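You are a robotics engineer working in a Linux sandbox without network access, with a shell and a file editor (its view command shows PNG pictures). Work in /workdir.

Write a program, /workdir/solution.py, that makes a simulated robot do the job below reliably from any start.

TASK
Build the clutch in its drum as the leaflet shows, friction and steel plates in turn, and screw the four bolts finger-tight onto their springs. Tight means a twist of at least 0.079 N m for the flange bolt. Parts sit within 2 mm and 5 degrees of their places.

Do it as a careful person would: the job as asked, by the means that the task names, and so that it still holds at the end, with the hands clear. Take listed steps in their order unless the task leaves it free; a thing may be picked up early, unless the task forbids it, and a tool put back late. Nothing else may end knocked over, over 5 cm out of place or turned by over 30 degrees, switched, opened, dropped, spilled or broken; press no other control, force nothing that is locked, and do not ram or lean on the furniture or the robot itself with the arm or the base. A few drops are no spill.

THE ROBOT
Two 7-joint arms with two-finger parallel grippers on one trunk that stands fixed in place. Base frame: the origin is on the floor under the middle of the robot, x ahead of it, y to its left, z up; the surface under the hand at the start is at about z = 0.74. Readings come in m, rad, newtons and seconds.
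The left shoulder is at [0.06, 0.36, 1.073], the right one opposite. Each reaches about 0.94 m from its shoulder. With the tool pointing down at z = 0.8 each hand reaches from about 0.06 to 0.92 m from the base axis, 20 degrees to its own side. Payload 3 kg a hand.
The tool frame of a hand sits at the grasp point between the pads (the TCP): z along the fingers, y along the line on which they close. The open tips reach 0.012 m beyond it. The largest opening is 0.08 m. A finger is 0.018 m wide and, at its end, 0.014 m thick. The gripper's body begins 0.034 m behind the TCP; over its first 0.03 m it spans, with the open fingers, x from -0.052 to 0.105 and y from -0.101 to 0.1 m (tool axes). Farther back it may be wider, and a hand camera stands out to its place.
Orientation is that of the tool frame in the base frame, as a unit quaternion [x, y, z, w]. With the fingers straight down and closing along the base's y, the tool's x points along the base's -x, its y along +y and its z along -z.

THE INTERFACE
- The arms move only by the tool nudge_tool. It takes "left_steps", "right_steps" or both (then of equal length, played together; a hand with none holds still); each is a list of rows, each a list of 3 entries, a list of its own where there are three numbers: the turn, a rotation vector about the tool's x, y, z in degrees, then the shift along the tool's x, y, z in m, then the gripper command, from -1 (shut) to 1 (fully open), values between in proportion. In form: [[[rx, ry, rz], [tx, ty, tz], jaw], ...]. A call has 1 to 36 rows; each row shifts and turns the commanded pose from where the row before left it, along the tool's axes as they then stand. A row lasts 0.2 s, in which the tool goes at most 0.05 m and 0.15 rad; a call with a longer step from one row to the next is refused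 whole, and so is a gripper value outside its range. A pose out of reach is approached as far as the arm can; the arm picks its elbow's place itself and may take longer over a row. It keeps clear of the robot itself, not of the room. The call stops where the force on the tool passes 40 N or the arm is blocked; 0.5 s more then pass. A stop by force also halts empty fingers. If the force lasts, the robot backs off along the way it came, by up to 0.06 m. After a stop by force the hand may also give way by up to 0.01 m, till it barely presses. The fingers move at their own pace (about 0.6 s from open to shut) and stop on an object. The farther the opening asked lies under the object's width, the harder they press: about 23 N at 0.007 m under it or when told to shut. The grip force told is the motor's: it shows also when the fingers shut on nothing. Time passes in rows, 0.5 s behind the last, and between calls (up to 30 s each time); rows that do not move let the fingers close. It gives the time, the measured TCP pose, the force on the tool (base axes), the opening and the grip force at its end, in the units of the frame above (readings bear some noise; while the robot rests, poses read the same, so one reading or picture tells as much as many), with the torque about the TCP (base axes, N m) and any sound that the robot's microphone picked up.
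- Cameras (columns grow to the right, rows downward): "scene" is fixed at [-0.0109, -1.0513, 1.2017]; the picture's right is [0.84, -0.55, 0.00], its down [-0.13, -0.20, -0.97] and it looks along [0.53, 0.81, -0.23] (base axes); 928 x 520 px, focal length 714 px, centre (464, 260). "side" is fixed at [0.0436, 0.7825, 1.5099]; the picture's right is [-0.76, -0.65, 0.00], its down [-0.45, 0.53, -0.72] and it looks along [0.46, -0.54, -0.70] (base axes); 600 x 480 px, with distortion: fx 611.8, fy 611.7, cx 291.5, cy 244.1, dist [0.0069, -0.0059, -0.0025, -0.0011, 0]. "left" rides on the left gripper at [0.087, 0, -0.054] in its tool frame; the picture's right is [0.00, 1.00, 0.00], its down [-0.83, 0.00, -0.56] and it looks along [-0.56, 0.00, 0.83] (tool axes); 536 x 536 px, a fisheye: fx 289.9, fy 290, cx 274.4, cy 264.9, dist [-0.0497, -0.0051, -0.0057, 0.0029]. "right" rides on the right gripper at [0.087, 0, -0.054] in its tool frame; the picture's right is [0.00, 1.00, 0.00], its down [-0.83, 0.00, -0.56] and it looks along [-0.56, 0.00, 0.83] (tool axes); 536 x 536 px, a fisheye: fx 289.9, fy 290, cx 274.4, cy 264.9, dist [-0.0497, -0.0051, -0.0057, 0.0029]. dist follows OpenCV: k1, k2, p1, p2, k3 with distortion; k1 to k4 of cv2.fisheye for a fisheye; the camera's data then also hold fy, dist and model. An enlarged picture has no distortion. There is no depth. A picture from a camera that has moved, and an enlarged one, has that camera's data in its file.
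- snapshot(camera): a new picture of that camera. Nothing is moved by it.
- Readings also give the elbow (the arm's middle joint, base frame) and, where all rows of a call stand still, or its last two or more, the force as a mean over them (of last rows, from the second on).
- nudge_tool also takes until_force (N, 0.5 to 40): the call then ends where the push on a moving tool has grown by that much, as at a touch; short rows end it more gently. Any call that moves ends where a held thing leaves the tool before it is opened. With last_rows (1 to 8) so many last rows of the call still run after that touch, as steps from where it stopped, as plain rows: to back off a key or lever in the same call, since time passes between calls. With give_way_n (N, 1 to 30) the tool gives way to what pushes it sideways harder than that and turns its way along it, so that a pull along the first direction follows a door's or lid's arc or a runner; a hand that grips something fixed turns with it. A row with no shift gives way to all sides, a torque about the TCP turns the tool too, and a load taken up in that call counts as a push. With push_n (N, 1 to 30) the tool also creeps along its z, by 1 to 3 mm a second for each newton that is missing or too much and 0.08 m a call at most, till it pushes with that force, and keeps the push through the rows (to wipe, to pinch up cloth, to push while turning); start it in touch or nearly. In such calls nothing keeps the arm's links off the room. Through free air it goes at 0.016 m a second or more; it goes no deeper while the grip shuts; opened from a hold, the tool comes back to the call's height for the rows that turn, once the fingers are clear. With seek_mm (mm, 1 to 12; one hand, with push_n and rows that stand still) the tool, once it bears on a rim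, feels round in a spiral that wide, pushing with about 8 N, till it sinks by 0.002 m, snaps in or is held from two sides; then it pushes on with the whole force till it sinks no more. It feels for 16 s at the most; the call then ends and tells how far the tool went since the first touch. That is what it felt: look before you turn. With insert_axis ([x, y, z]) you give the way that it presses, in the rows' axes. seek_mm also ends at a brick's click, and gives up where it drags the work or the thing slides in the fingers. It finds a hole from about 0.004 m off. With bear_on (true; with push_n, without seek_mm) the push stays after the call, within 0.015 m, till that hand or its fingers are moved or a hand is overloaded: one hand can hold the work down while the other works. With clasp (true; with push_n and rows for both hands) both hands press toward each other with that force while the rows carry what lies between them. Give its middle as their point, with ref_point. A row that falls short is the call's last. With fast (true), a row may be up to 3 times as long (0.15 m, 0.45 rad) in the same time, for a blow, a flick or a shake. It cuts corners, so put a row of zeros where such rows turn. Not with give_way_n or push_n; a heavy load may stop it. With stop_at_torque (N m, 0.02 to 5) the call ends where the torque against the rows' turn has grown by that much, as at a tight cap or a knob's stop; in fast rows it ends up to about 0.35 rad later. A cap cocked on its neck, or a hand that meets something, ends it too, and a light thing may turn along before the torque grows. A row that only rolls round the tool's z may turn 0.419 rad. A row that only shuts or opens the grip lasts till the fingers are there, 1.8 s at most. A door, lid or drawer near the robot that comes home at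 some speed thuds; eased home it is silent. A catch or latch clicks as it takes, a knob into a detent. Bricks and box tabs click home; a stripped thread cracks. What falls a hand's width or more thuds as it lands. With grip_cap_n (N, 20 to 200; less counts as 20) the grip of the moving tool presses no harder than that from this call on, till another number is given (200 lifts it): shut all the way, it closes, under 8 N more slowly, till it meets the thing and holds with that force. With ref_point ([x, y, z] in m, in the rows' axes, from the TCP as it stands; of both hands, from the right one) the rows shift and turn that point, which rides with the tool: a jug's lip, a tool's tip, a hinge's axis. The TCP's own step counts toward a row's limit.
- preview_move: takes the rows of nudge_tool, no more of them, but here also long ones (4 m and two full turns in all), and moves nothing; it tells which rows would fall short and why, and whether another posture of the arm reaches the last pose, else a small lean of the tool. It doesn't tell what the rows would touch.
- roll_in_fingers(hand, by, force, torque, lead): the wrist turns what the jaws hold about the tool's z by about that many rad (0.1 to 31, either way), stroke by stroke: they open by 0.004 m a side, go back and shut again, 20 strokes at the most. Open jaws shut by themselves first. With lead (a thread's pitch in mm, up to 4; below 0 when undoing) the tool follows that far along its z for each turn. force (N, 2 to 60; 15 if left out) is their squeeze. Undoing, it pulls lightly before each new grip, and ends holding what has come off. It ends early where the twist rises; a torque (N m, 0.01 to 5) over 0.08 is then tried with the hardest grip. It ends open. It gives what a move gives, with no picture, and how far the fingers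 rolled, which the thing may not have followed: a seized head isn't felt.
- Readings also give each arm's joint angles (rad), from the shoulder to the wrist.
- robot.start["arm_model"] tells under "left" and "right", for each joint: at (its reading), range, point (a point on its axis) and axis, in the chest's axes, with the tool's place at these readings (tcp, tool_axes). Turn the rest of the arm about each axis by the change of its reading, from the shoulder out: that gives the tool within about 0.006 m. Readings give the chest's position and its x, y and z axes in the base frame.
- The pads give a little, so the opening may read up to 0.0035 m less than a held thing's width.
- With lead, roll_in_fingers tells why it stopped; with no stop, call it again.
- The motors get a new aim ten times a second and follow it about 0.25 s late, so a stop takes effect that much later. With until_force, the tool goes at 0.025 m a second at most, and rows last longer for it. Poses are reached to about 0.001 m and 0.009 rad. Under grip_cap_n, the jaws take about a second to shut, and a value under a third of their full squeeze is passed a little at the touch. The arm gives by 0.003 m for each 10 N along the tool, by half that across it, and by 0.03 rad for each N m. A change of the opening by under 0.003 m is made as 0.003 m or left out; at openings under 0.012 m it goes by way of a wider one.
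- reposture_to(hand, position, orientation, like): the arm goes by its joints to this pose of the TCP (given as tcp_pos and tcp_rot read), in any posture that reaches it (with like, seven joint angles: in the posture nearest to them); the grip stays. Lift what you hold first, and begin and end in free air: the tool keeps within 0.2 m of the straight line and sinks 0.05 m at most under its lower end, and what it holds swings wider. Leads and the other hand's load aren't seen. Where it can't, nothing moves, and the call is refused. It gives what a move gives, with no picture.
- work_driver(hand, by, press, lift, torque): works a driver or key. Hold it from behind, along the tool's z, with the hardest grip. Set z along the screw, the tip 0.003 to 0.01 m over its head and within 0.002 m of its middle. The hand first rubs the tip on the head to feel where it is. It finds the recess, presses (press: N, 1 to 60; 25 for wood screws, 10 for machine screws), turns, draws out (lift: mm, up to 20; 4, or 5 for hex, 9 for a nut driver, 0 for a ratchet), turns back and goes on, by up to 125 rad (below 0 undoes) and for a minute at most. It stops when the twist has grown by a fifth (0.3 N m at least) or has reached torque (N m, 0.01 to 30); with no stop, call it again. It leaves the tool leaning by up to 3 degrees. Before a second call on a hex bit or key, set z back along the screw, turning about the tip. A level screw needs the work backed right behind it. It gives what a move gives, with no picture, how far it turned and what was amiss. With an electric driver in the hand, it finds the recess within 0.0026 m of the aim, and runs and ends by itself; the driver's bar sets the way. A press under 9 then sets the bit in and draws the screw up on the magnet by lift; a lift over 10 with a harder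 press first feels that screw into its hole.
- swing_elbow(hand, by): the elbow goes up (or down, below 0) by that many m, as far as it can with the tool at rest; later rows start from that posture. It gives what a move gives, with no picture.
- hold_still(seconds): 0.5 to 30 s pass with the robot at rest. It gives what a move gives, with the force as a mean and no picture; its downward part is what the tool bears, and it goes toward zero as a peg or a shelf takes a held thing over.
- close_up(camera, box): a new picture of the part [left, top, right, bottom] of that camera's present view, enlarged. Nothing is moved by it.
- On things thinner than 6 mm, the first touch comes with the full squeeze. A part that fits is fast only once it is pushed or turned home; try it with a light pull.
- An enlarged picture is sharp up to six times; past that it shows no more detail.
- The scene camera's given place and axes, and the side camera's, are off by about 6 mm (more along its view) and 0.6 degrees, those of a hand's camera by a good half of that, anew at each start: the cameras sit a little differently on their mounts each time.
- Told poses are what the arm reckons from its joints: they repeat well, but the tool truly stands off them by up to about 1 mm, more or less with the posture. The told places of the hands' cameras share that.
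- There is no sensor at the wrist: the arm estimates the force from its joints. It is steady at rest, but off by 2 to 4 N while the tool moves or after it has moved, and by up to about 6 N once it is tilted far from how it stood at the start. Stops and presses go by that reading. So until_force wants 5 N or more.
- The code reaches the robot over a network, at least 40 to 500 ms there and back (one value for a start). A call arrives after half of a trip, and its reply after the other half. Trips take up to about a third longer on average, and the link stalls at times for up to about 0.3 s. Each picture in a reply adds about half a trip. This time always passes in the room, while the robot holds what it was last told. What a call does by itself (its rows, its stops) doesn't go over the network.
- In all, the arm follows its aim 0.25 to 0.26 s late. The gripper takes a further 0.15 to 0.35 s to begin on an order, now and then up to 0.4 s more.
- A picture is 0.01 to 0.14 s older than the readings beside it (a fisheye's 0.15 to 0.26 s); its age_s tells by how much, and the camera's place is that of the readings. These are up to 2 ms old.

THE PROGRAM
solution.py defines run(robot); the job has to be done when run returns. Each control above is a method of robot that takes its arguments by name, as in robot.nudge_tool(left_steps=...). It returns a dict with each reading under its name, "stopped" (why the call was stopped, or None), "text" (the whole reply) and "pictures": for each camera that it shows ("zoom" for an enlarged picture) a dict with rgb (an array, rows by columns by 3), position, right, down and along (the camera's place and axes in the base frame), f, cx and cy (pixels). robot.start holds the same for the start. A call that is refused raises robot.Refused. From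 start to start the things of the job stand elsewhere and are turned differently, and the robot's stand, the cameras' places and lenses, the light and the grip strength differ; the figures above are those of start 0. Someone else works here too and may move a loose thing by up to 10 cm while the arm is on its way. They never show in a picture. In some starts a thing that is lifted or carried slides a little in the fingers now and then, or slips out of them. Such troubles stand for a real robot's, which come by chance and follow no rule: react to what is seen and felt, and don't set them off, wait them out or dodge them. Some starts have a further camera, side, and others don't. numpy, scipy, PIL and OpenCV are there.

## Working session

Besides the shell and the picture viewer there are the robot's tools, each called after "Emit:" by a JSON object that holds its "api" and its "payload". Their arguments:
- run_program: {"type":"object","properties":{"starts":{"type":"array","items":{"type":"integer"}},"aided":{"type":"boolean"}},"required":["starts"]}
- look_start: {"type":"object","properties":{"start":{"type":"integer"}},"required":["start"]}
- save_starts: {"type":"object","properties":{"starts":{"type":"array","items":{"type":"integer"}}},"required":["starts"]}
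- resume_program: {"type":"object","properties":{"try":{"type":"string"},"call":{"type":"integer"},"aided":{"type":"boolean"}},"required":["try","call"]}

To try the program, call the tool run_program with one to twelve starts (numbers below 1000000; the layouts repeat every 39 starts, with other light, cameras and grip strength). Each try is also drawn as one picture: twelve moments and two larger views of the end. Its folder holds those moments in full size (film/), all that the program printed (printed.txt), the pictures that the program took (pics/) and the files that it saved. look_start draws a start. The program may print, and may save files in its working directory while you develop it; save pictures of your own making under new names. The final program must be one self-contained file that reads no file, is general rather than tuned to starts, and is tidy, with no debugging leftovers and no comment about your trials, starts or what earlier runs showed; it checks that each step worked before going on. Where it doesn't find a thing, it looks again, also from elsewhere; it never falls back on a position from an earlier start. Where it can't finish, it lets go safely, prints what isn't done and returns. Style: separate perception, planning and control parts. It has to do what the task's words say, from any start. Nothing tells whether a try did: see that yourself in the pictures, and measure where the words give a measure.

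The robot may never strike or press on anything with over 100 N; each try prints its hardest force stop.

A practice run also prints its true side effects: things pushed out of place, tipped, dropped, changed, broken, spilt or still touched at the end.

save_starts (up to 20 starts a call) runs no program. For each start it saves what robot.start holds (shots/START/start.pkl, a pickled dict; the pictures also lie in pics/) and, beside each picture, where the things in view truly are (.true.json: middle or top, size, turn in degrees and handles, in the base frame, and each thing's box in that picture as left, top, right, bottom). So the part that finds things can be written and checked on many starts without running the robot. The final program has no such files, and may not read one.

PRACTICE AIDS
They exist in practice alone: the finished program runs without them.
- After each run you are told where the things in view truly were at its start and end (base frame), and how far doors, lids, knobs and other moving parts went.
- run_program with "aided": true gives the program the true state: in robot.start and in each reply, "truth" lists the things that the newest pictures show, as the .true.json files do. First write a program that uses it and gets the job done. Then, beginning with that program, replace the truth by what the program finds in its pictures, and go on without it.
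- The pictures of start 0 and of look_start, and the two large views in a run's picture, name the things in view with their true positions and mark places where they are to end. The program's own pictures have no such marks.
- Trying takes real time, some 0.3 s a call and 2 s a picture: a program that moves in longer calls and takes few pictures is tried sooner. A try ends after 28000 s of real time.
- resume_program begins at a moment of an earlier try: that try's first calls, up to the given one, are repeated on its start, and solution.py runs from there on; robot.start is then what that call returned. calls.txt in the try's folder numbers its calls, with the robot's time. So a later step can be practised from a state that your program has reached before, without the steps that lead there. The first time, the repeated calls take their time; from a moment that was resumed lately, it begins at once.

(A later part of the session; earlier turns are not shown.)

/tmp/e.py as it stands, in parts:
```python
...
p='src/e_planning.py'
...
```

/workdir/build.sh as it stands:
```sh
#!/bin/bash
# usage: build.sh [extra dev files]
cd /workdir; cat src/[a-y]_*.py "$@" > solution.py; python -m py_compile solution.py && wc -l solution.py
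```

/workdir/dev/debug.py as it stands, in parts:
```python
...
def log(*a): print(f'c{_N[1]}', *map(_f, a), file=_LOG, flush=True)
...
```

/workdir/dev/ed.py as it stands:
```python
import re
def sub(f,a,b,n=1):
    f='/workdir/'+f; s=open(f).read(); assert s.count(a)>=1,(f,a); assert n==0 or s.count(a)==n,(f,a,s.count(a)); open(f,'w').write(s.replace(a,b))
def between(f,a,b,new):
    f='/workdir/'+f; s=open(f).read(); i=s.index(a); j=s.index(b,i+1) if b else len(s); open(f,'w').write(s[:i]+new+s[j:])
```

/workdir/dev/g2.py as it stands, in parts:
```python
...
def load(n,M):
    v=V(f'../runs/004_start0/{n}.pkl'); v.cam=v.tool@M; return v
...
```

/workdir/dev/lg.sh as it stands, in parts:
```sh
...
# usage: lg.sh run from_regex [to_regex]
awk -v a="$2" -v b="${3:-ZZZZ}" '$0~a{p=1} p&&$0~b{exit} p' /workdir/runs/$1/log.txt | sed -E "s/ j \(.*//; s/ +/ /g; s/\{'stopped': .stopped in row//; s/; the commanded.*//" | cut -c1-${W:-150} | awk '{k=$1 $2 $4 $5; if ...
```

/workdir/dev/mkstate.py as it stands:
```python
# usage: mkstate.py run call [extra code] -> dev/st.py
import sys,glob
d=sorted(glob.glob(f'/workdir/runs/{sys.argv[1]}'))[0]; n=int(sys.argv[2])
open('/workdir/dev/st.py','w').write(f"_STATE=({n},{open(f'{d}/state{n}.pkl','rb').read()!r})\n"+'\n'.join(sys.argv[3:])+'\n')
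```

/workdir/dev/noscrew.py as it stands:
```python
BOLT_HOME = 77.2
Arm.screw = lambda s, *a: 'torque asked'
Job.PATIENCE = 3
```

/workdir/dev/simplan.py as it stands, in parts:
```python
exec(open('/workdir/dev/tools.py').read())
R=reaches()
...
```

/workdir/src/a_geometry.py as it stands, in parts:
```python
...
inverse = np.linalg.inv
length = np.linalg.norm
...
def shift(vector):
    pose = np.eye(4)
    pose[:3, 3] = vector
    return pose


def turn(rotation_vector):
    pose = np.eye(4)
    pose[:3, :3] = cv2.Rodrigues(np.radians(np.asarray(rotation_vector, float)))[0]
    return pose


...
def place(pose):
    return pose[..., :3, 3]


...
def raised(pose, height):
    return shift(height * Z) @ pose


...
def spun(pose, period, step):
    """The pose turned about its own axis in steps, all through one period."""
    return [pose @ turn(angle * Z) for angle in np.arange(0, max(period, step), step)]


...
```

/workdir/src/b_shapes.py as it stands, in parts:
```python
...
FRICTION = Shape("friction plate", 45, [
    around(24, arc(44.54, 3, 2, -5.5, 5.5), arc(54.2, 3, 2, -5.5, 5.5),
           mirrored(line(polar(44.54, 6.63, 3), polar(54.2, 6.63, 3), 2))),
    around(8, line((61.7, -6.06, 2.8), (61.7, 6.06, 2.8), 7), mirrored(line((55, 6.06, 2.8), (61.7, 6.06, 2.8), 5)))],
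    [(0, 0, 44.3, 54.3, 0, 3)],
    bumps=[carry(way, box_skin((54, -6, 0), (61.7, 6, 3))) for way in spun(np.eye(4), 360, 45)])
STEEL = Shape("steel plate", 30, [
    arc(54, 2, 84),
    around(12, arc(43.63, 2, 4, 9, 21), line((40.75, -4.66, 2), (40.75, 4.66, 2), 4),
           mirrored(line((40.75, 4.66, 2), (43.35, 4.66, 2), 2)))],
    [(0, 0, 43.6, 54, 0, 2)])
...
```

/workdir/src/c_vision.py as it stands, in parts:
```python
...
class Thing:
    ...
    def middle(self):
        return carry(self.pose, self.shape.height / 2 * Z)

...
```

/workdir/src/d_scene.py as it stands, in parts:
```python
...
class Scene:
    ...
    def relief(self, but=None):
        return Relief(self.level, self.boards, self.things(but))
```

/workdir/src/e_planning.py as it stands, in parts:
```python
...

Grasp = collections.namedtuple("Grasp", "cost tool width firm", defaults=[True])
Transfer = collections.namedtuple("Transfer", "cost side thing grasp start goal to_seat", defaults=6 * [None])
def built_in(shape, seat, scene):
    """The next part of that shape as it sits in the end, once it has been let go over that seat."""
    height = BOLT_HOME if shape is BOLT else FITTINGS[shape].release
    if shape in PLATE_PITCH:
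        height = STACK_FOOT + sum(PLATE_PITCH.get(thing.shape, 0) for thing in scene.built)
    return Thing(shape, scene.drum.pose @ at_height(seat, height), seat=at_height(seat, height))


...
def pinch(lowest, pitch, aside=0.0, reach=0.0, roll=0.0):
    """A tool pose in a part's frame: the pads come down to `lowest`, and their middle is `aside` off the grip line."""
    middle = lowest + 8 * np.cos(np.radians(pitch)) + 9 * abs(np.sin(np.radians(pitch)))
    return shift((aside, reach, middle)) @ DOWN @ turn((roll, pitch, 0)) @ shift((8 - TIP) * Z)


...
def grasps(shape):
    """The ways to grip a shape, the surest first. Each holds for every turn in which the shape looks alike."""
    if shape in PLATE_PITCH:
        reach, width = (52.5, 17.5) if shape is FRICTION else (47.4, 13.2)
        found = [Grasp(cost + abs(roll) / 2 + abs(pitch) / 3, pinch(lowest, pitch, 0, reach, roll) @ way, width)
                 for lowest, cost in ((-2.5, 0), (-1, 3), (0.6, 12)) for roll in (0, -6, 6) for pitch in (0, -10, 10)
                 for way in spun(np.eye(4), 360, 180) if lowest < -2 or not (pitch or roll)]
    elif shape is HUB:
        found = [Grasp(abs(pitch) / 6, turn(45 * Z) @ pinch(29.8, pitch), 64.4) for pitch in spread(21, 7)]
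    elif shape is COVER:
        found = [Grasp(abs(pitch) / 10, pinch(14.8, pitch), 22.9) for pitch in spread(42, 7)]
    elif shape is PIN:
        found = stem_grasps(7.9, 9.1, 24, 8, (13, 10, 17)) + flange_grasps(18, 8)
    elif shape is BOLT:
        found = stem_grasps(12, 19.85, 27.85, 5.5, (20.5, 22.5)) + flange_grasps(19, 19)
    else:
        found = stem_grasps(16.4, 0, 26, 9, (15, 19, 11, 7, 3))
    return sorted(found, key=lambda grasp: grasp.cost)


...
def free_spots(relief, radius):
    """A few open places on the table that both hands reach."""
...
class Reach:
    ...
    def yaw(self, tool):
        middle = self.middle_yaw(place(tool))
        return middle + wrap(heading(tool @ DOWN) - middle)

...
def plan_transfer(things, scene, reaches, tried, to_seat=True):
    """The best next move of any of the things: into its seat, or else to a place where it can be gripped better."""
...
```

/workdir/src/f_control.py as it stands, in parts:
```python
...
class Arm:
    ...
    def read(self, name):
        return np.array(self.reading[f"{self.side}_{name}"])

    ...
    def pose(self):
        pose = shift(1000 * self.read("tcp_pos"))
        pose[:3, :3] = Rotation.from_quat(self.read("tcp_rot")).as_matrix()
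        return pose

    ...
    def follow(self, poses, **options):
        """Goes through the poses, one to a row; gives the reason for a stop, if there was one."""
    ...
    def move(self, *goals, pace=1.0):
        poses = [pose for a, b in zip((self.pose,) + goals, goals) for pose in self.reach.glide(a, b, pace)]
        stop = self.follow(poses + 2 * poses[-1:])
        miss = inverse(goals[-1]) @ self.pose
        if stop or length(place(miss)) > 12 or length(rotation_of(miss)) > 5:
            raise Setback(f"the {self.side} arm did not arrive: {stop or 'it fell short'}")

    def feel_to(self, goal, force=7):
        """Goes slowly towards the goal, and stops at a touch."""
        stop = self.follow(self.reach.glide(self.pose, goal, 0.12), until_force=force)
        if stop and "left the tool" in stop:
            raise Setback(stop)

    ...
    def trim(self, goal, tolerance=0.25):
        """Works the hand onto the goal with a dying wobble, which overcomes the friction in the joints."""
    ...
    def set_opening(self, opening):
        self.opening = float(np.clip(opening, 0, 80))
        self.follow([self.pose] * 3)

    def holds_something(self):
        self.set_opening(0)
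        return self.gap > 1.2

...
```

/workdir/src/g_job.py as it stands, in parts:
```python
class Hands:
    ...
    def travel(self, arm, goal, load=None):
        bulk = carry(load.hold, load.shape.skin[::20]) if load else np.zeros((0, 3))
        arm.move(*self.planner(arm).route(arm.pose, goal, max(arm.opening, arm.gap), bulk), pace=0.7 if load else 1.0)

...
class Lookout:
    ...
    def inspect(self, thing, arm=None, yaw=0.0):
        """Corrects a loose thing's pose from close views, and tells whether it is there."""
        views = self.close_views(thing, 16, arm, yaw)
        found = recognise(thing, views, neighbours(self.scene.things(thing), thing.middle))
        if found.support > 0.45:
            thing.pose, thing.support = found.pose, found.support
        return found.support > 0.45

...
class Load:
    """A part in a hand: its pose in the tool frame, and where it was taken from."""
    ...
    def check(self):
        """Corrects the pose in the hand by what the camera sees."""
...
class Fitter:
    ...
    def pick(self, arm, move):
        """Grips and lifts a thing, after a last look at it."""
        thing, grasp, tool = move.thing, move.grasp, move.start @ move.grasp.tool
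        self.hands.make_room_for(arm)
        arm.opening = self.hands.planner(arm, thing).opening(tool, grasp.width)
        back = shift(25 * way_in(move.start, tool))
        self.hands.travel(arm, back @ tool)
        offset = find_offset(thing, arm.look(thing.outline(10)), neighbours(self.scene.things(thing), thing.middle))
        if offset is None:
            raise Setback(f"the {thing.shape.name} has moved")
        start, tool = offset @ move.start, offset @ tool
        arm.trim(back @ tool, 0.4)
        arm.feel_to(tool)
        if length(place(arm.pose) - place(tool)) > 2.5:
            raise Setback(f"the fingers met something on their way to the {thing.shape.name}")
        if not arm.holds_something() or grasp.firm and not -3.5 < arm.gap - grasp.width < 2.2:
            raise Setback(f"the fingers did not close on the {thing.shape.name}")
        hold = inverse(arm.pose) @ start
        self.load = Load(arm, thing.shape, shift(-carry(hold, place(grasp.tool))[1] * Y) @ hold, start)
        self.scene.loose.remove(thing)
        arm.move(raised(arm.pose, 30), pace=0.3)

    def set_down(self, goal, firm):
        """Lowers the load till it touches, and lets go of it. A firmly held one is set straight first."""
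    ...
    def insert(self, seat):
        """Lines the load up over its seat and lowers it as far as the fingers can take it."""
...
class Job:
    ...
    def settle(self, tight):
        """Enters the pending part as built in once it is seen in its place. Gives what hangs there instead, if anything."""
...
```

```bash
cd /workdir; cat dev/e4.py; cut -c1-130 runs/011_start0/printed.txt | grep -v "None$\| ! " | sed -n 2,40p
```

```text
def pg(low,pitch,n=72,a0=0):
    p=np.radians(pitch); h=low+(TIP-7)*np.cos(p)+9*abs(np.sin(p))
    return [turn((a0+360/n*k)*Z)@shift(h*Z)@DOWN@turn(pitch*Y)@shift(-7*Z) for k in range(n)]
def run(robot):
    robot,L,R,drum,hub=setup(robot)
    T=shift((841.49,-259.76,746.66))@turn((8.75,2.48,123.21))
    H=pick(R,COVER,T,pg(10.5,-22,4),40,20,slack=FREE); T=nearyaw([P(380,-40,740,a) for a in range(0,360,90)],90,lambda T:T@inverse(H)); lay(R,H,T)
    H=pick(L,COVER,T,rg(10.5,4),40,0)
    cover=check(L,COVER,put(L,COVER,H,drum,shift(52.3*Z),31,0,[hub],yaw=0),drum,[hub])
    for T,k in((P(693,206,748),0),(P(425,83,740),3),(P(459,87,740),1),(P(678,32,740),2)):
        H=pick(L,SPRING,T,rg(16.5),28,-45 if k==0 else 0,per=8)
        check(L,SPRING,put(L,SPRING,H,drum,shift(POSTS[k]+62*Z),24,1,[hub,cover],yaw=(45,-45)[k%2]),drum,[hub,cover])
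    log('BOLTS')
    for T,k in((P(497,-69,740,-32),3),(P(477,-164,740,9),1)):
        H=pick(L,BOLT,T,rg(20.7,6,30),26,0,per=12)
        goal=put(L,BOLT,H,drum,shift(POSTS[k]+80.2*Z),11,-4,[hub,cover],yaw=-45,release=False)
        L.look(outline(BOLT,goal,15))
        for i in range(8):
            L.reading=robot.roll_in_fingers(hand='left',by=31,force=15,torque=.12,lead=1.0); st(L,'rolled')
            if i==0: log(L.reading['text'])
            v=L.look(outline(BOLT,up(goal,-8),15)); b=locate(BOLT,spin(goal,60,10),grid(1,1,1,12)-(0,0,10),1,[v],(1,1,5,1,1,30)); log('bolt',pos(inverse(goal)@b.pose))
            if 'twist' in str([x for k,x in L.reading.items() if k!='text']): break
        L.set_opening(26); L.move(up(L.pose,50))
    log('END')
  File "<frozen runpy>", line 203, in _run_module_as_main
  File "<frozen runpy>", line 88, in _run_code
  File "solution.py", line 726, in run
    H=pick(R,COVER,T,rg(13.5,4),40,0,slack=FREE); T=nearyaw([P(380,-40,740,a) for a in range(0,360,90)],90,lambda T:T@inverse(H));
  File "solution.py", line 680, in pick
    A.opening=wide; A.move(at(g,max(A.pose[2,3],g[2,3]+40)),up(g,25)); A.trim(up(g,25),.4); log(A.follow(A.reach.glide(A.pose,g,.2
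                                                                       ~~~~~~^^^^^^^^^^^^^
  File "solution.py", line 596, in trim
    self.follow([step @ goal for step in wobble] + [goal] * 2)
    ~~~~~~~~~~~^^^^^^^^^^^^^^^^^^^^^^^^^^^^^^^^^^^^^^^^^^^^^^^
  File "solution.py", line 578, in follow
    self.reading = self.robot.nudge_tool(**{f"{self.side}_steps": rows[first:first + 36]}, **options)
                   ~~~~~~~~~~~~~~~~~~~~~^^^^^^^^^^^^^^^^^^^^^^^^^^^^^^^^^^^^^^^^^^^^^^^^^^^^^^^^^^^^^
  File "solution.py", line 658, in call
    r = s.last = getattr(s.robot, name)(**k)
                 ~~~~~~~~~~~~~~~~~~~~~~^^^^^
           ~~~~~~~~~~~~^^
Refused: row 1 steps farther than a row can; nothing moved
```

```bash
cd /workdir; cat > dev/e8.py <<'EOF'
def _run(robot):
    job=Job(robot); sc=job.scene; H=job.hands; F=job.fitter; L=H.left
    sc.loose.remove(min(sc.loose,key=lambda t:length(t.middle[:2]-(606,-135))))
    job.pending=built_in(STEEL,np.eye(4),sc); job.settle(tight=True)
    for shape,xy in((STEEL,(606,-275)),(FRICTION,(593,508))):
        th=min(sc.loose,key=lambda t:length(t.middle[:2]-xy)); job.lookout.inspect(th)
        m=plan_transfer([th],sc,H.reaches,[]); arm=getattr(H,m.side); F.pick(arm,m)
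        spot=free_spots(sc.relief(),70)[0]; log('spot',spot)
        F.set_down(shift(spot-place(m.start))@m.start,True); th=sc.loose[-1]
        g=[g for g in grasps(shape) if g.cost==12][0]
        for k,(back,twist,pace) in enumerate([(0,0,.3),(0,0,.1),(1.2,0,.3),(0,.5,.3),(-1.5,0,.3),(0,.5,.3),(1.2,0,.3),(-1.5,0,.3)][:8 if shape is STEEL else 5]):
            try:
                job.lookout.inspect(th,L)
                starts=np.array(spun(th.pose@turn(twist*shape.period*Z),360,shape.period)); start=starts[np.argmin(abs(L.reach.yaw(starts@g.tool)+20*k-60))]; tool=start@g.tool
                L.opening=g.width+12; H.travel(L,raised(tool,12)); L.trim(raised(tool,12)); L.feel_to(raised(tool,-4),5)
                L.follow([raised(L.pose,back)]*2); log('TRY',shape.name,back,twist,pace,'z',L.pose[2,3]-tool[2,3],'F',L.read('wrist_force'))
                L.set_opening(0); log('gap',L.gap,'z',L.pose[2,3]-tool[2,3],'F',L.read('wrist_force'))
                F.load=Load(L,shape,inverse(L.pose)@start,start); p=L.pose
                L.move(raised(p,20),pace=pace); F.load.check(); log('gap',L.gap)
                L.move(raised(p,120),shift((60,150,120))@p@turn(60*Z),raised(p,120),raised(p,20),pace=.7); F.load.check(); log('gap',L.gap)
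                L.feel_to(raised(p,1),6); L.set_opening(30); L.move(raised(L.pose,30))
            except Setback: L.set_opening(30); L.move(raised(L.pose,30))
            F.load=None
EOF
python dev/mkstate.py 018_start9 108; ./build.sh dev/debug.py dev/noscrew.py dev/st.py dev/e8.py; sed -n 127,131p runs/018_start9/calls.txt | cut -c1-150
```

```text
1866 solution.py
127 314.6 s close_up
128 317.6 s nudge_tool
129 318.1 s close_up
130 321.8 s nudge_tool
131 323.5 s nudge_tool
```

Emit:
{"api": "resume_program", "payload": {"try": "018_start9", "call": 129, "aided": true}}

```text
start 9: the program ran to its end; ended at 930 s after 253 calls; force stops 1, the hardest at 40 N; side effects: none; picture: runs/019_start9/film.png
truly, at the start (base frame, m): splined hub middle [0.581, 0.19, 0.763], turned -86.0 degrees; brown friction plate middle [0.593, 0.362, 0.758], turned -90.0 degrees; steel plate middle [0.606, -0.134, 0.758], turned -85.0 degrees; brown friction plate middle [0.593, 0.51, 0.758], turned -76.0 degrees; steel plate middle [0.606, -0.275, 0.758], turned -75.0 degrees; brown friction plate middle [0.745, 0.361, 0.758], turned -62.0 degrees; steel plate middle [0.758, -0.134, 0.758], turned -65.0 degrees; brown friction plate middle [0.745, 0.509, 0.758], turned -48.0 degrees; webbed pressure plate middle [0.82, -0.31, 0.759], turned -93.0 degrees; lifter pin middle [0.497, -0.131, 0.753], turned 99.0 degrees; blue spring middle [0.788, 0.206, 0.748], turned -1.0 degrees; blue spring middle [0.666, 0.005, 0.753], turned 112.0 degrees; blue spring middle [0.726, -0.035, 0.753], turned 88.0 degrees; blue spring middle [0.429, 0.197, 0.753], turned 30.0 degrees; flange bolt middle [0.499, -0.01, 0.754], turned -136.0 degrees; flange bolt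 middle [0.481, 0.318, 0.754], turned 36.0 degrees
truly, at the end (base frame, m): splined hub middle [0.747, 0.1, 0.797], turned 0.0 degrees; brown friction plate middle [0.747, 0.1, 0.779], turned 0.0 degrees; steel plate middle [0.748, 0.1, 0.782], turned 0.0 degrees; brown friction plate middle [0.383, -0.178, 0.741], turned -76.0 degrees; steel plate middle [0.387, 0.093, 0.741], turned -94.0 degrees; brown friction plate middle [0.745, 0.361, 0.758], turned -62.0 degrees; steel plate middle [0.758, -0.134, 0.758], turned -65.0 degrees; brown friction plate middle [0.745, 0.509, 0.758], turned -48.0 degrees; webbed pressure plate middle [0.82, -0.31, 0.759], turned -93.0 degrees; lifter pin middle [0.497, -0.131, 0.753], turned 99.0 degrees; blue spring middle [0.788, 0.206, 0.748], turned -1.0 degrees; blue spring middle [0.666, 0.005, 0.753], turned 112.0 degrees; blue spring middle [0.726, -0.035, 0.753], turned 88.0 degrees; blue spring middle [0.429, 0.197, 0.753], turned 30.0 degrees; flange bolt middle [0.499, -0.01, 0.754], turned -136.0 degrees; flange bolt middle [0.481, 0.318, 0.754], turned 36.0 degrees
```

```bash
cd /workdir; grep -v "force on the tool changed" runs/019_start9/log.txt | awk 'NR<22 || !/ fit |feel/' | sed -E "s/ j \(.*//; s/ +/ /g; s/\{'stopped': .stopped in row//; s/; the commanded.*//" | cut -c1-130
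```

```text
c116 fit 0 steel [0, 1] (747.9 100.0 788.7 0.2 2.3) s 0.46 err(0.9 -1.0 -4.3) T11
c116 fit 1 steel [0, 1] (747.5 100.1 792.2 -0.2 10.9) s 0.83 err(0.4 -0.8 -0.8) T11
c116 fit 2 steel [0, 1] (747.0 100.2 795.8 -0.2 3.2) s 0.48 err(-0.1 -0.8 2.8) T11
c116 EASE (747.5 100.1 792.2 -0.2 10.9) high -8.55
c119 feel l miss (0.5 -0.2 0.1) F (0.8 0.0 1.2)
c120 feel l miss (-0.6 -0.2 0.3) F (-0.4 0.7 -0.4)
c127 fit 3 steel [2, 3] (747.8 99.9 780.1 -0.5 0.2) s 0.69 err(-0.2 -0.1 -0.9) T0
c127 fit 4 steel [2, 3] (747.6 99.9 780.7 -0.5 0.8) s 0.67 err(-0.4 -0.1 -0.3) T0
c127 fit 5 steel [2, 3] (747.4 100.1 782.9 -0.2 0.4) s 0.50 err(-0.6 0.1 1.9) T0
c127 seated True
c129 fit 6 steel [4] (606.1 -275.4 756.0 14.9 0.1) s 0.89 err(0.1 -0.4 -1.0) T0
c129 pick ste right cost 12.72 grasp 6.33 w 13.20 firm seat (651.7 -264.0 767.2 104.9 11.7) -> (746.4 53.0 821.2 -0.1 11.7)
c132 fit 7 steel [5] (606.1 -274.8 756.2 14.9 0.1) s 0.89 err(0.1 0.2 -0.8) T0
c135 feel r miss (-0.1 -0.4 -0.3) F (0.8 0.0 0.0)
c137 held gap 12.40
c137 spot (380.0 40.0 740.2)
c139 fit 8 steel [6] (380.4 39.9 763.8 -74.9 0.3) s 0.79 err(0.4 0.9 -0.2) T0
c139 slid (-0.3 -0.3 -0.0 -0.1 0.0 0.1)
c144 feel r miss (0.0 -0.9 5.3) F (0.8 0.0 1.2)
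c144 let go (380.0 38.9 745.2 -74.9 0.2) tool (105.1 11.7)
c149 fit 9 steel [7] (379.7 39.0 739.4 -75.0 0.1) s 0.95 err(-0.2 0.0 -0.6) T0
c155 TRY steel plate 0 0 0.30 z -0.01 F (0.0 -0.4 -0.7)
c156 gap 12.60 z 0.09 F (0.2 -0.7 -0.6)
c158 slid (0.1 -0.3 0.2 -0.2 0.1 0.0)
c158 gap 12.60
c159 ! nudge_tool  13 (left hand): the held thing left the tool
c159 SETBACK the left arm did not arrive: stopped in row 13 (left hand): the held thing left the tool
c170 TRY steel plate 0 0 0.10 z 1.49 F (0.4 -1.2 -0.3)
c171 gap 0.00 z 1.49 F (-0.9 -0.4 -1.0)
c173 SETBACK the steel plate is not in the hand as it should be
c182 TRY steel plate 1.20 0 0.30 z 1.12 F (-0.5 -1.5 -1.3)
c183 gap 0.00 z 1.12 F (-0.6 -1.5 -1.2)
c185 SETBACK the steel plate is not in the hand as it should be
c196 TRY steel plate 0 0.50 0.30 z 0.03 F (-0.8 0.2 -0.8)
c197 gap 0.00 z 0.03 F (-0.1 0.2 -1.1)
c199 SETBACK the steel plate is not in the hand as it should be
c209 ! nudge_tool  5 (left hand): the force on the tool passed its limit at 40 N (the readings are from after the stop)
c210 TRY steel plate -1.50 0 0.30 z 0.04 F (-1.6 1.3 3.0)
c211 gap 0.00 z -0.06 F (-0.9 1.9 5.9)
c213 SETBACK the steel plate is not in the hand as it should be
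c224 TRY steel plate 0 0.50 0.30 z 1.65 F (-1.1 0.1 -1.5)
c225 gap 0.00 z 1.65 F (-1.1 0.0 -1.6)
c227 SETBACK the steel plate is not in the hand as it should be
c238 TRY steel plate 1.20 0 0.30 z 2.67 F (-0.8 0.4 -0.4)
c239 gap 0.00 z 2.57 F (-0.9 0.4 -0.5)
c241 SETBACK the steel plate is not in the hand as it should be
c252 TRY steel plate -1.50 0 0.30 z 1.47 F (0.8 0.3 1.7)
c253 gap 0.00 z 1.57 F (-1.7 -0.3 5.9)
c255 SETBACK the steel plate is not in the hand as it should be
c260 pick fri left cost 1.31 grasp 0.00 w 17.50 firm seat (542.7 498.2 768.4 -76.8 1.7) -> (747.1 47.5 819.3 -0.1 0.0)
c267 held gap 17.30
c267 spot (380.0 -180.0 740.2)
c270 slid (0.2 -0.2 0.4 -1.2 0.3 -0.7)
c274 let go (380.2 -180.5 740.7 103.1 1.4) tool (-77.5 2.6)
c285 TRY friction plate 0 0 0.30 z -0.55 F (-0.6 -0.6 0.4)
c286 gap 17.30 z -0.55 F (-0.6 -0.4 0.3)
c288 slid (0.4 0.2 0.3 -0.0 -0.1 0.1)
c288 gap 17.30
c291 slid (-0.0 0.0 0.1 -0.0 0.0 -0.0)
c291 gap 17.30
c303 TRY friction plate 0 0 0.10 z -0.47 F (0.3 0.9 0.5)
c304 gap 17.30 z -0.47 F (0.3 1.0 0.3)
c306 slid (0.3 0.4 0.1 0.0 -0.0 0.0)
c306 gap 17.30
c309 slid (0.1 -0.0 0.1 -0.0 -0.0 0.0)
c309 gap 17.30
c321 TRY friction plate 1.20 0 0.30 z 0.36 F (0.0 -0.7 -1.3)
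c322 gap 17.30 z 0.26 F (-0.1 -0.6 -1.3)
c324 slid (0.2 0.5 0.6 -0.2 0.2 -0.0)
c324 gap 17.30
c327 slid (0.1 0.1 0.4 -0.4 -0.0 0.0)
c327 gap 17.30
c339 TRY friction plate 0 0.50 0.30 z -0.20 F (-1.3 -1.3 -1.6)
c340 gap 10.50 z -0.10 F (-1.2 -1.2 -1.7)
c342 SETBACK the friction plate is not in the hand as it should be
c352 TRY friction plate -1.50 0 0.30 z -0.46 F (0.6 0.3 2.4)
c353 gap 17.30 z -0.46 F (0.3 -1.5 3.5)
c355 slid (-0.1 -0.7 0.0 0.2 0.1 -0.2)
c355 gap 17.30
c358 slid (-0.2 -0.0 0.0 -0.0 -0.0 -0.2)
c358 gap 17.30
```

```bash
cd /workdir; cat > dev/e8.py <<'EOF'
def _run(robot):
    job=Job(robot); sc=job.scene; H=job.hands; F=job.fitter; L=H.left
    sc.loose.remove(min(sc.loose,key=lambda t:length(t.middle[:2]-(606,-135))))
    for shape,xy in((STEEL,(606,-275)),):
        th=min(sc.loose,key=lambda t:length(t.middle[:2]-xy)); job.lookout.inspect(th)
        m=plan_transfer([th],sc,H.reaches,[]); arm=getattr(H,m.side); F.pick(arm,m)
        spot=free_spots(sc.relief(),70)[0]; log('spot',spot)
        F.set_down(shift(spot-place(m.start))@m.start,True); th=sc.loose[-1]
        g=[g for g in grasps(shape) if g.cost==12][0]
        for k,(back,twist,cap,inside) in enumerate([(0,0,200,0),(0,.5,200,0),(-1.5,0,200,0),(-1.5,.5,200,0),(0,0,200,1),(0,.5,200,1)]*2):
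            try:
                L.robot.snapshot(camera='left'); c=min([np.array(t['centre'])*1000 for t in _TR[0] if 'steel' in t['name']],key=lambda c:length(c-th.middle)); th.pose=shift((c-th.middle)*(1,1,0))@th.pose
                job.lookout.inspect(th,L)
                starts=np.array(spun(th.pose@turn(twist*shape.period*Z),360,shape.period)); start=starts[np.argmin(abs(L.reach.yaw(starts@g.tool)+10*k-60))]; tool=start@(pinch(.6,0) if inside else g.tool)
                L.opening=42 if inside else g.width+12; H.travel(L,raised(tool,6)); L.trim(raised(tool,6)); L.follow([raised(tool,z) for z in np.arange(5,-4,-.6)],until_force=5)
                L.follow([raised(L.pose,back)]*2); log('TRY',back,twist,inside,'z',L.pose[2,3]-tool[2,3],'F',L.read('wrist_force'))
                L.set_opening(80*inside); log('gap',L.gap,'z',L.pose[2,3]-tool[2,3],'F',L.read('wrist_force'),L.read('grasp_force'))
                F.load=Load(L,shape,inverse(L.pose)@start,start); p=L.pose
                L.move(raised(p,20),pace=.3); F.load.check(); log('gap',L.gap)
                for pace in (.3,.7):
                    L.move(shift((-30,60,40))@p@turn(30*Z),raised(p,20),pace=pace); F.load.check()
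                L.feel_to(raised(p,1),6); L.set_opening(30); L.move(raised(L.pose,30))
            except Setback: L.set_opening(30); L.move(raised(L.pose,90))
            F.load=None
EOF
./build.sh dev/debug.py dev/noscrew.py dev/st.py dev/e8.py
```

```text
1867 solution.py
```

Emit:
{"api": "resume_program", "payload": {"try": "018_start9", "call": 129, "aided": true}}

```text
start 9: the program ran to its end; ended at 893 s after 237 calls; force stops 2, the hardest at 40 N; side effects: none; picture: runs/020_start9/film.png
truly, at the start (base frame, m): splined hub middle [0.581, 0.19, 0.763], turned -86.0 degrees; brown friction plate middle [0.593, 0.362, 0.758], turned -90.0 degrees; steel plate middle [0.606, -0.134, 0.758], turned -85.0 degrees; brown friction plate middle [0.593, 0.51, 0.758], turned -76.0 degrees; steel plate middle [0.606, -0.275, 0.758], turned -75.0 degrees; brown friction plate middle [0.745, 0.361, 0.758], turned -62.0 degrees; steel plate middle [0.758, -0.134, 0.758], turned -65.0 degrees; brown friction plate middle [0.745, 0.509, 0.758], turned -48.0 degrees; webbed pressure plate middle [0.82, -0.31, 0.759], turned -93.0 degrees; lifter pin middle [0.497, -0.131, 0.753], turned 99.0 degrees; blue spring middle [0.788, 0.206, 0.748], turned -1.0 degrees; blue spring middle [0.666, 0.005, 0.753], turned 112.0 degrees; blue spring middle [0.726, -0.035, 0.753], turned 88.0 degrees; blue spring middle [0.429, 0.197, 0.753], turned 30.0 degrees; flange bolt middle [0.499, -0.01, 0.754], turned -136.0 degrees; flange bolt middle [0.481, 0.318, 0.754], turned 36.0 degrees
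truly, at the end (base frame, m): splined hub middle [0.747, 0.1, 0.797], turned 0.0 degrees; brown friction plate middle [0.747, 0.1, 0.779], turned 0.0 degrees; steel plate middle [0.747, 0.101, 0.794], turned 0.0 degrees; brown friction plate middle [0.593, 0.51, 0.758], turned -76.0 degrees; steel plate middle [0.357, 0.09, 0.741], turned -84.0 degrees; brown friction plate middle [0.745, 0.361, 0.758], turned -62.0 degrees; steel plate middle [0.758, -0.134, 0.758], turned -65.0 degrees; brown friction plate middle [0.745, 0.509, 0.758], turned -48.0 degrees; webbed pressure plate middle [0.82, -0.31, 0.759], turned -93.0 degrees; lifter pin middle [0.497, -0.131, 0.753], turned 99.0 degrees; blue spring middle [0.788, 0.206, 0.748], turned -1.0 degrees; blue spring middle [0.666, 0.005, 0.753], turned 112.0 degrees; blue spring middle [0.726, -0.035, 0.753], turned 88.0 degrees; blue spring middle [0.429, 0.197, 0.753], turned 30.0 degrees; flange bolt middle [0.499, -0.01, 0.754], turned -136.0 degrees; flange bolt middle [0.481, 0.318, 0.754], turned 36.0 degrees
```

```bash
cd /workdir; grep -v "force on the tool changed" runs/020_start9/log.txt | awk '!/ fit |feel|! nudge/' | sed -E "s/ j \(.*//; s/ +/ /g; s/\{'stopped': .stopped in row//; s/; the commanded.*//" | cut -c1-110 | tail -n +6
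```

```text
c138 TRY 0 0 0 z -0.08 F (-1.4 -0.2 -0.3)
c139 gap 12.60 z -0.08 F (-0.2 0.1 -0.7) (28.2)
c141 slid (0.3 -0.3 2.8 -3.1 0.0 0.3)
c141 gap 12.60
c144 slid (0.0 -0.0 0.2 -0.2 0.0 0.0)
c146 slid (0.0 0.0 0.3 -0.3 0.0 0.0)
c159 TRY 0 0.50 0 z -0.08 F (-0.9 1.0 0.2)
c160 gap 11.70 z 0.02 F (-0.7 1.4 0.5) (28.3)
c162 slid (-0.4 -0.9 5.7 -1.2 -0.8 0.2)
c162 gap 11.70
c165 SETBACK the steel plate is not in the hand as it should be
c177 TRY -1.50 0 0 z -0.05 F (-0.5 -0.4 4.8)
c178 gap 12.60 z -0.05 F (-1.0 -0.7 3.4) (28.5)
c180 slid (0.2 -0.6 0.1 -0.0 0.1 -0.1)
c180 gap 12.60
c183 slid (-0.0 -0.0 0.1 0.0 0.0 0.0)
c185 slid (-0.0 0.0 0.0 -0.0 0.0 -0.0)
c198 TRY -1.50 0.50 0 z 0.06 F (-1.3 0.7 2.4)
c199 gap 21.40 z 0.36 F (0.4 1.6 -0.7) (0.7)
c201 SETBACK the steel plate is not in the hand as it should be
c213 TRY 0 0 1 z 0.10 F (0.7 1.2 -0.6)
c214 gap 80.10 z 1.60 F (0.2 -0.6 2.5) (0.0)
c216 SETBACK the steel plate is not in the hand as it should be
c228 TRY 0 0.50 1 z 0.12 F (0.8 -0.2 -1.4)
c229 gap 80.10 z 0.12 F (-1.9 -0.1 0.9) (0.2)
c231 SETBACK the steel plate is not in the hand as it should be
c241 TRY 0 0 0 z -0.04 F (0.3 -1.3 -0.3)
c242 gap 12.60 z 0.06 F (0.9 -0.4 0.0) (28.0)
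c244 slid (0.2 -0.4 0.2 -0.3 0.1 -0.1)
c244 gap 12.60
c247 slid (-0.0 -0.0 -0.0 -0.0 -0.0 -0.0)
c249 slid (-0.0 0.0 0.0 0.0 0.0 -0.0)
c262 TRY 0 0.50 0 z -0.32 F (0.7 1.0 1.4)
c263 gap 11.70 z -0.32 F (0.9 1.1 1.5) (27.9)
c265 slid (-1.2 -0.5 5.6 -0.7 -0.5 0.6)
c265 gap 11.70
c268 slid (1.1 1.2 -0.8 -0.7 0.1 0.6)
c270 slid (0.0 0.3 -1.0 -1.6 0.4 0.8)
c283 TRY -1.50 0 0 z -0.31 F (0.0 -1.3 2.0)
c284 gap 12.60 z -0.31 F (-0.5 -2.1 5.4) (28.0)
c286 slid (0.3 -0.0 0.4 -0.0 0.1 0.2)
c286 gap 12.60
c289 slid (0.1 0.0 -0.0 -0.0 0.0 0.1)
c291 slid (0.1 0.0 -0.0 -0.0 0.0 0.1)
c304 TRY -1.50 0.50 0 z -0.15 F (0.0 0.6 2.9)
c305 gap 11.70 z -0.15 F (0.2 1.7 3.4) (28.4)
c307 slid (-0.9 1.0 3.7 -2.1 -0.2 0.8)
c307 gap 11.70
c310 slid (0.2 0.0 -0.1 -0.6 0.0 0.9)
c312 slid (0.4 0.7 -0.5 -0.4 0.3 0.7)
c323 TRY 0 0 1 z 0.00 F (0.3 -1.4 0.3)
c324 gap 55.90 z 0.00 F (0.2 -1.7 0.1) (0.0)
c326 slid (-0.1 0.2 0.0 0.0 0.1 -0.1)
c326 gap 55.90
c329 SETBACK the steel plate is not in the hand as it should be
c340 TRY 0 0.50 1 z -0.10 F (0.3 -0.7 -0.3)
c341 gap 80.10 z 1.40 F (0.4 0.0 -0.8) (0.0)
c343 SETBACK the steel plate is not in the hand as it should be
```

```bash
cd /workdir; grep "40 N" runs/020_start9/log.txt | cut -c1-60; python - <<'EOF'
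import sys; sys.path.insert(0,'/workdir/dev')
from ed import *
p='src/e_planning.py'
sub(p,'"cost tool width firm", defaults=[True])','"cost tool width firm press", defaults=(True, 0))')
sub(p,"pinch(lowest, pitch, 0, reach, roll) @ way, width)","pinch(lowest, pitch, 0, reach, roll) @ way, width, press=2 * (lowest > 0))")
sub('src/g_job.py','''        if not arm.holds_something() or grasp.firm''','''        if grasp.press:
            arm.move(raised(arm.pose, -grasp.press), pace=0.02)
        if not arm.holds_something() or grasp.firm''')
EOF
./build.sh dev/debug.py dev/noscrew.py
```

```text
c199     ! nudge_tool {'stopped': 'stopped in row 1 (left ha
c212     ! nudge_tool {'stopped': "stopped in row 13 (left h
c227     ! nudge_tool {'stopped': "stopped in row 14 (left h
c240     ! nudge_tool {'stopped': "stopped in row 14 (left h
c261     ! nudge_tool {'stopped': "stopped in row 12 (left h
c282     ! nudge_tool {'stopped': "stopped in row 14 (left h
c303     ! nudge_tool {'stopped': "stopped in row 11 (left h
c322     ! nudge_tool {'stopped': "stopped in row 14 (left h
c339     ! nudge_tool {'stopped': "stopped in row 12 (left h
c341     ! nudge_tool {'stopped': 'stopped in row 1 (left ha
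1843 solution.py
```

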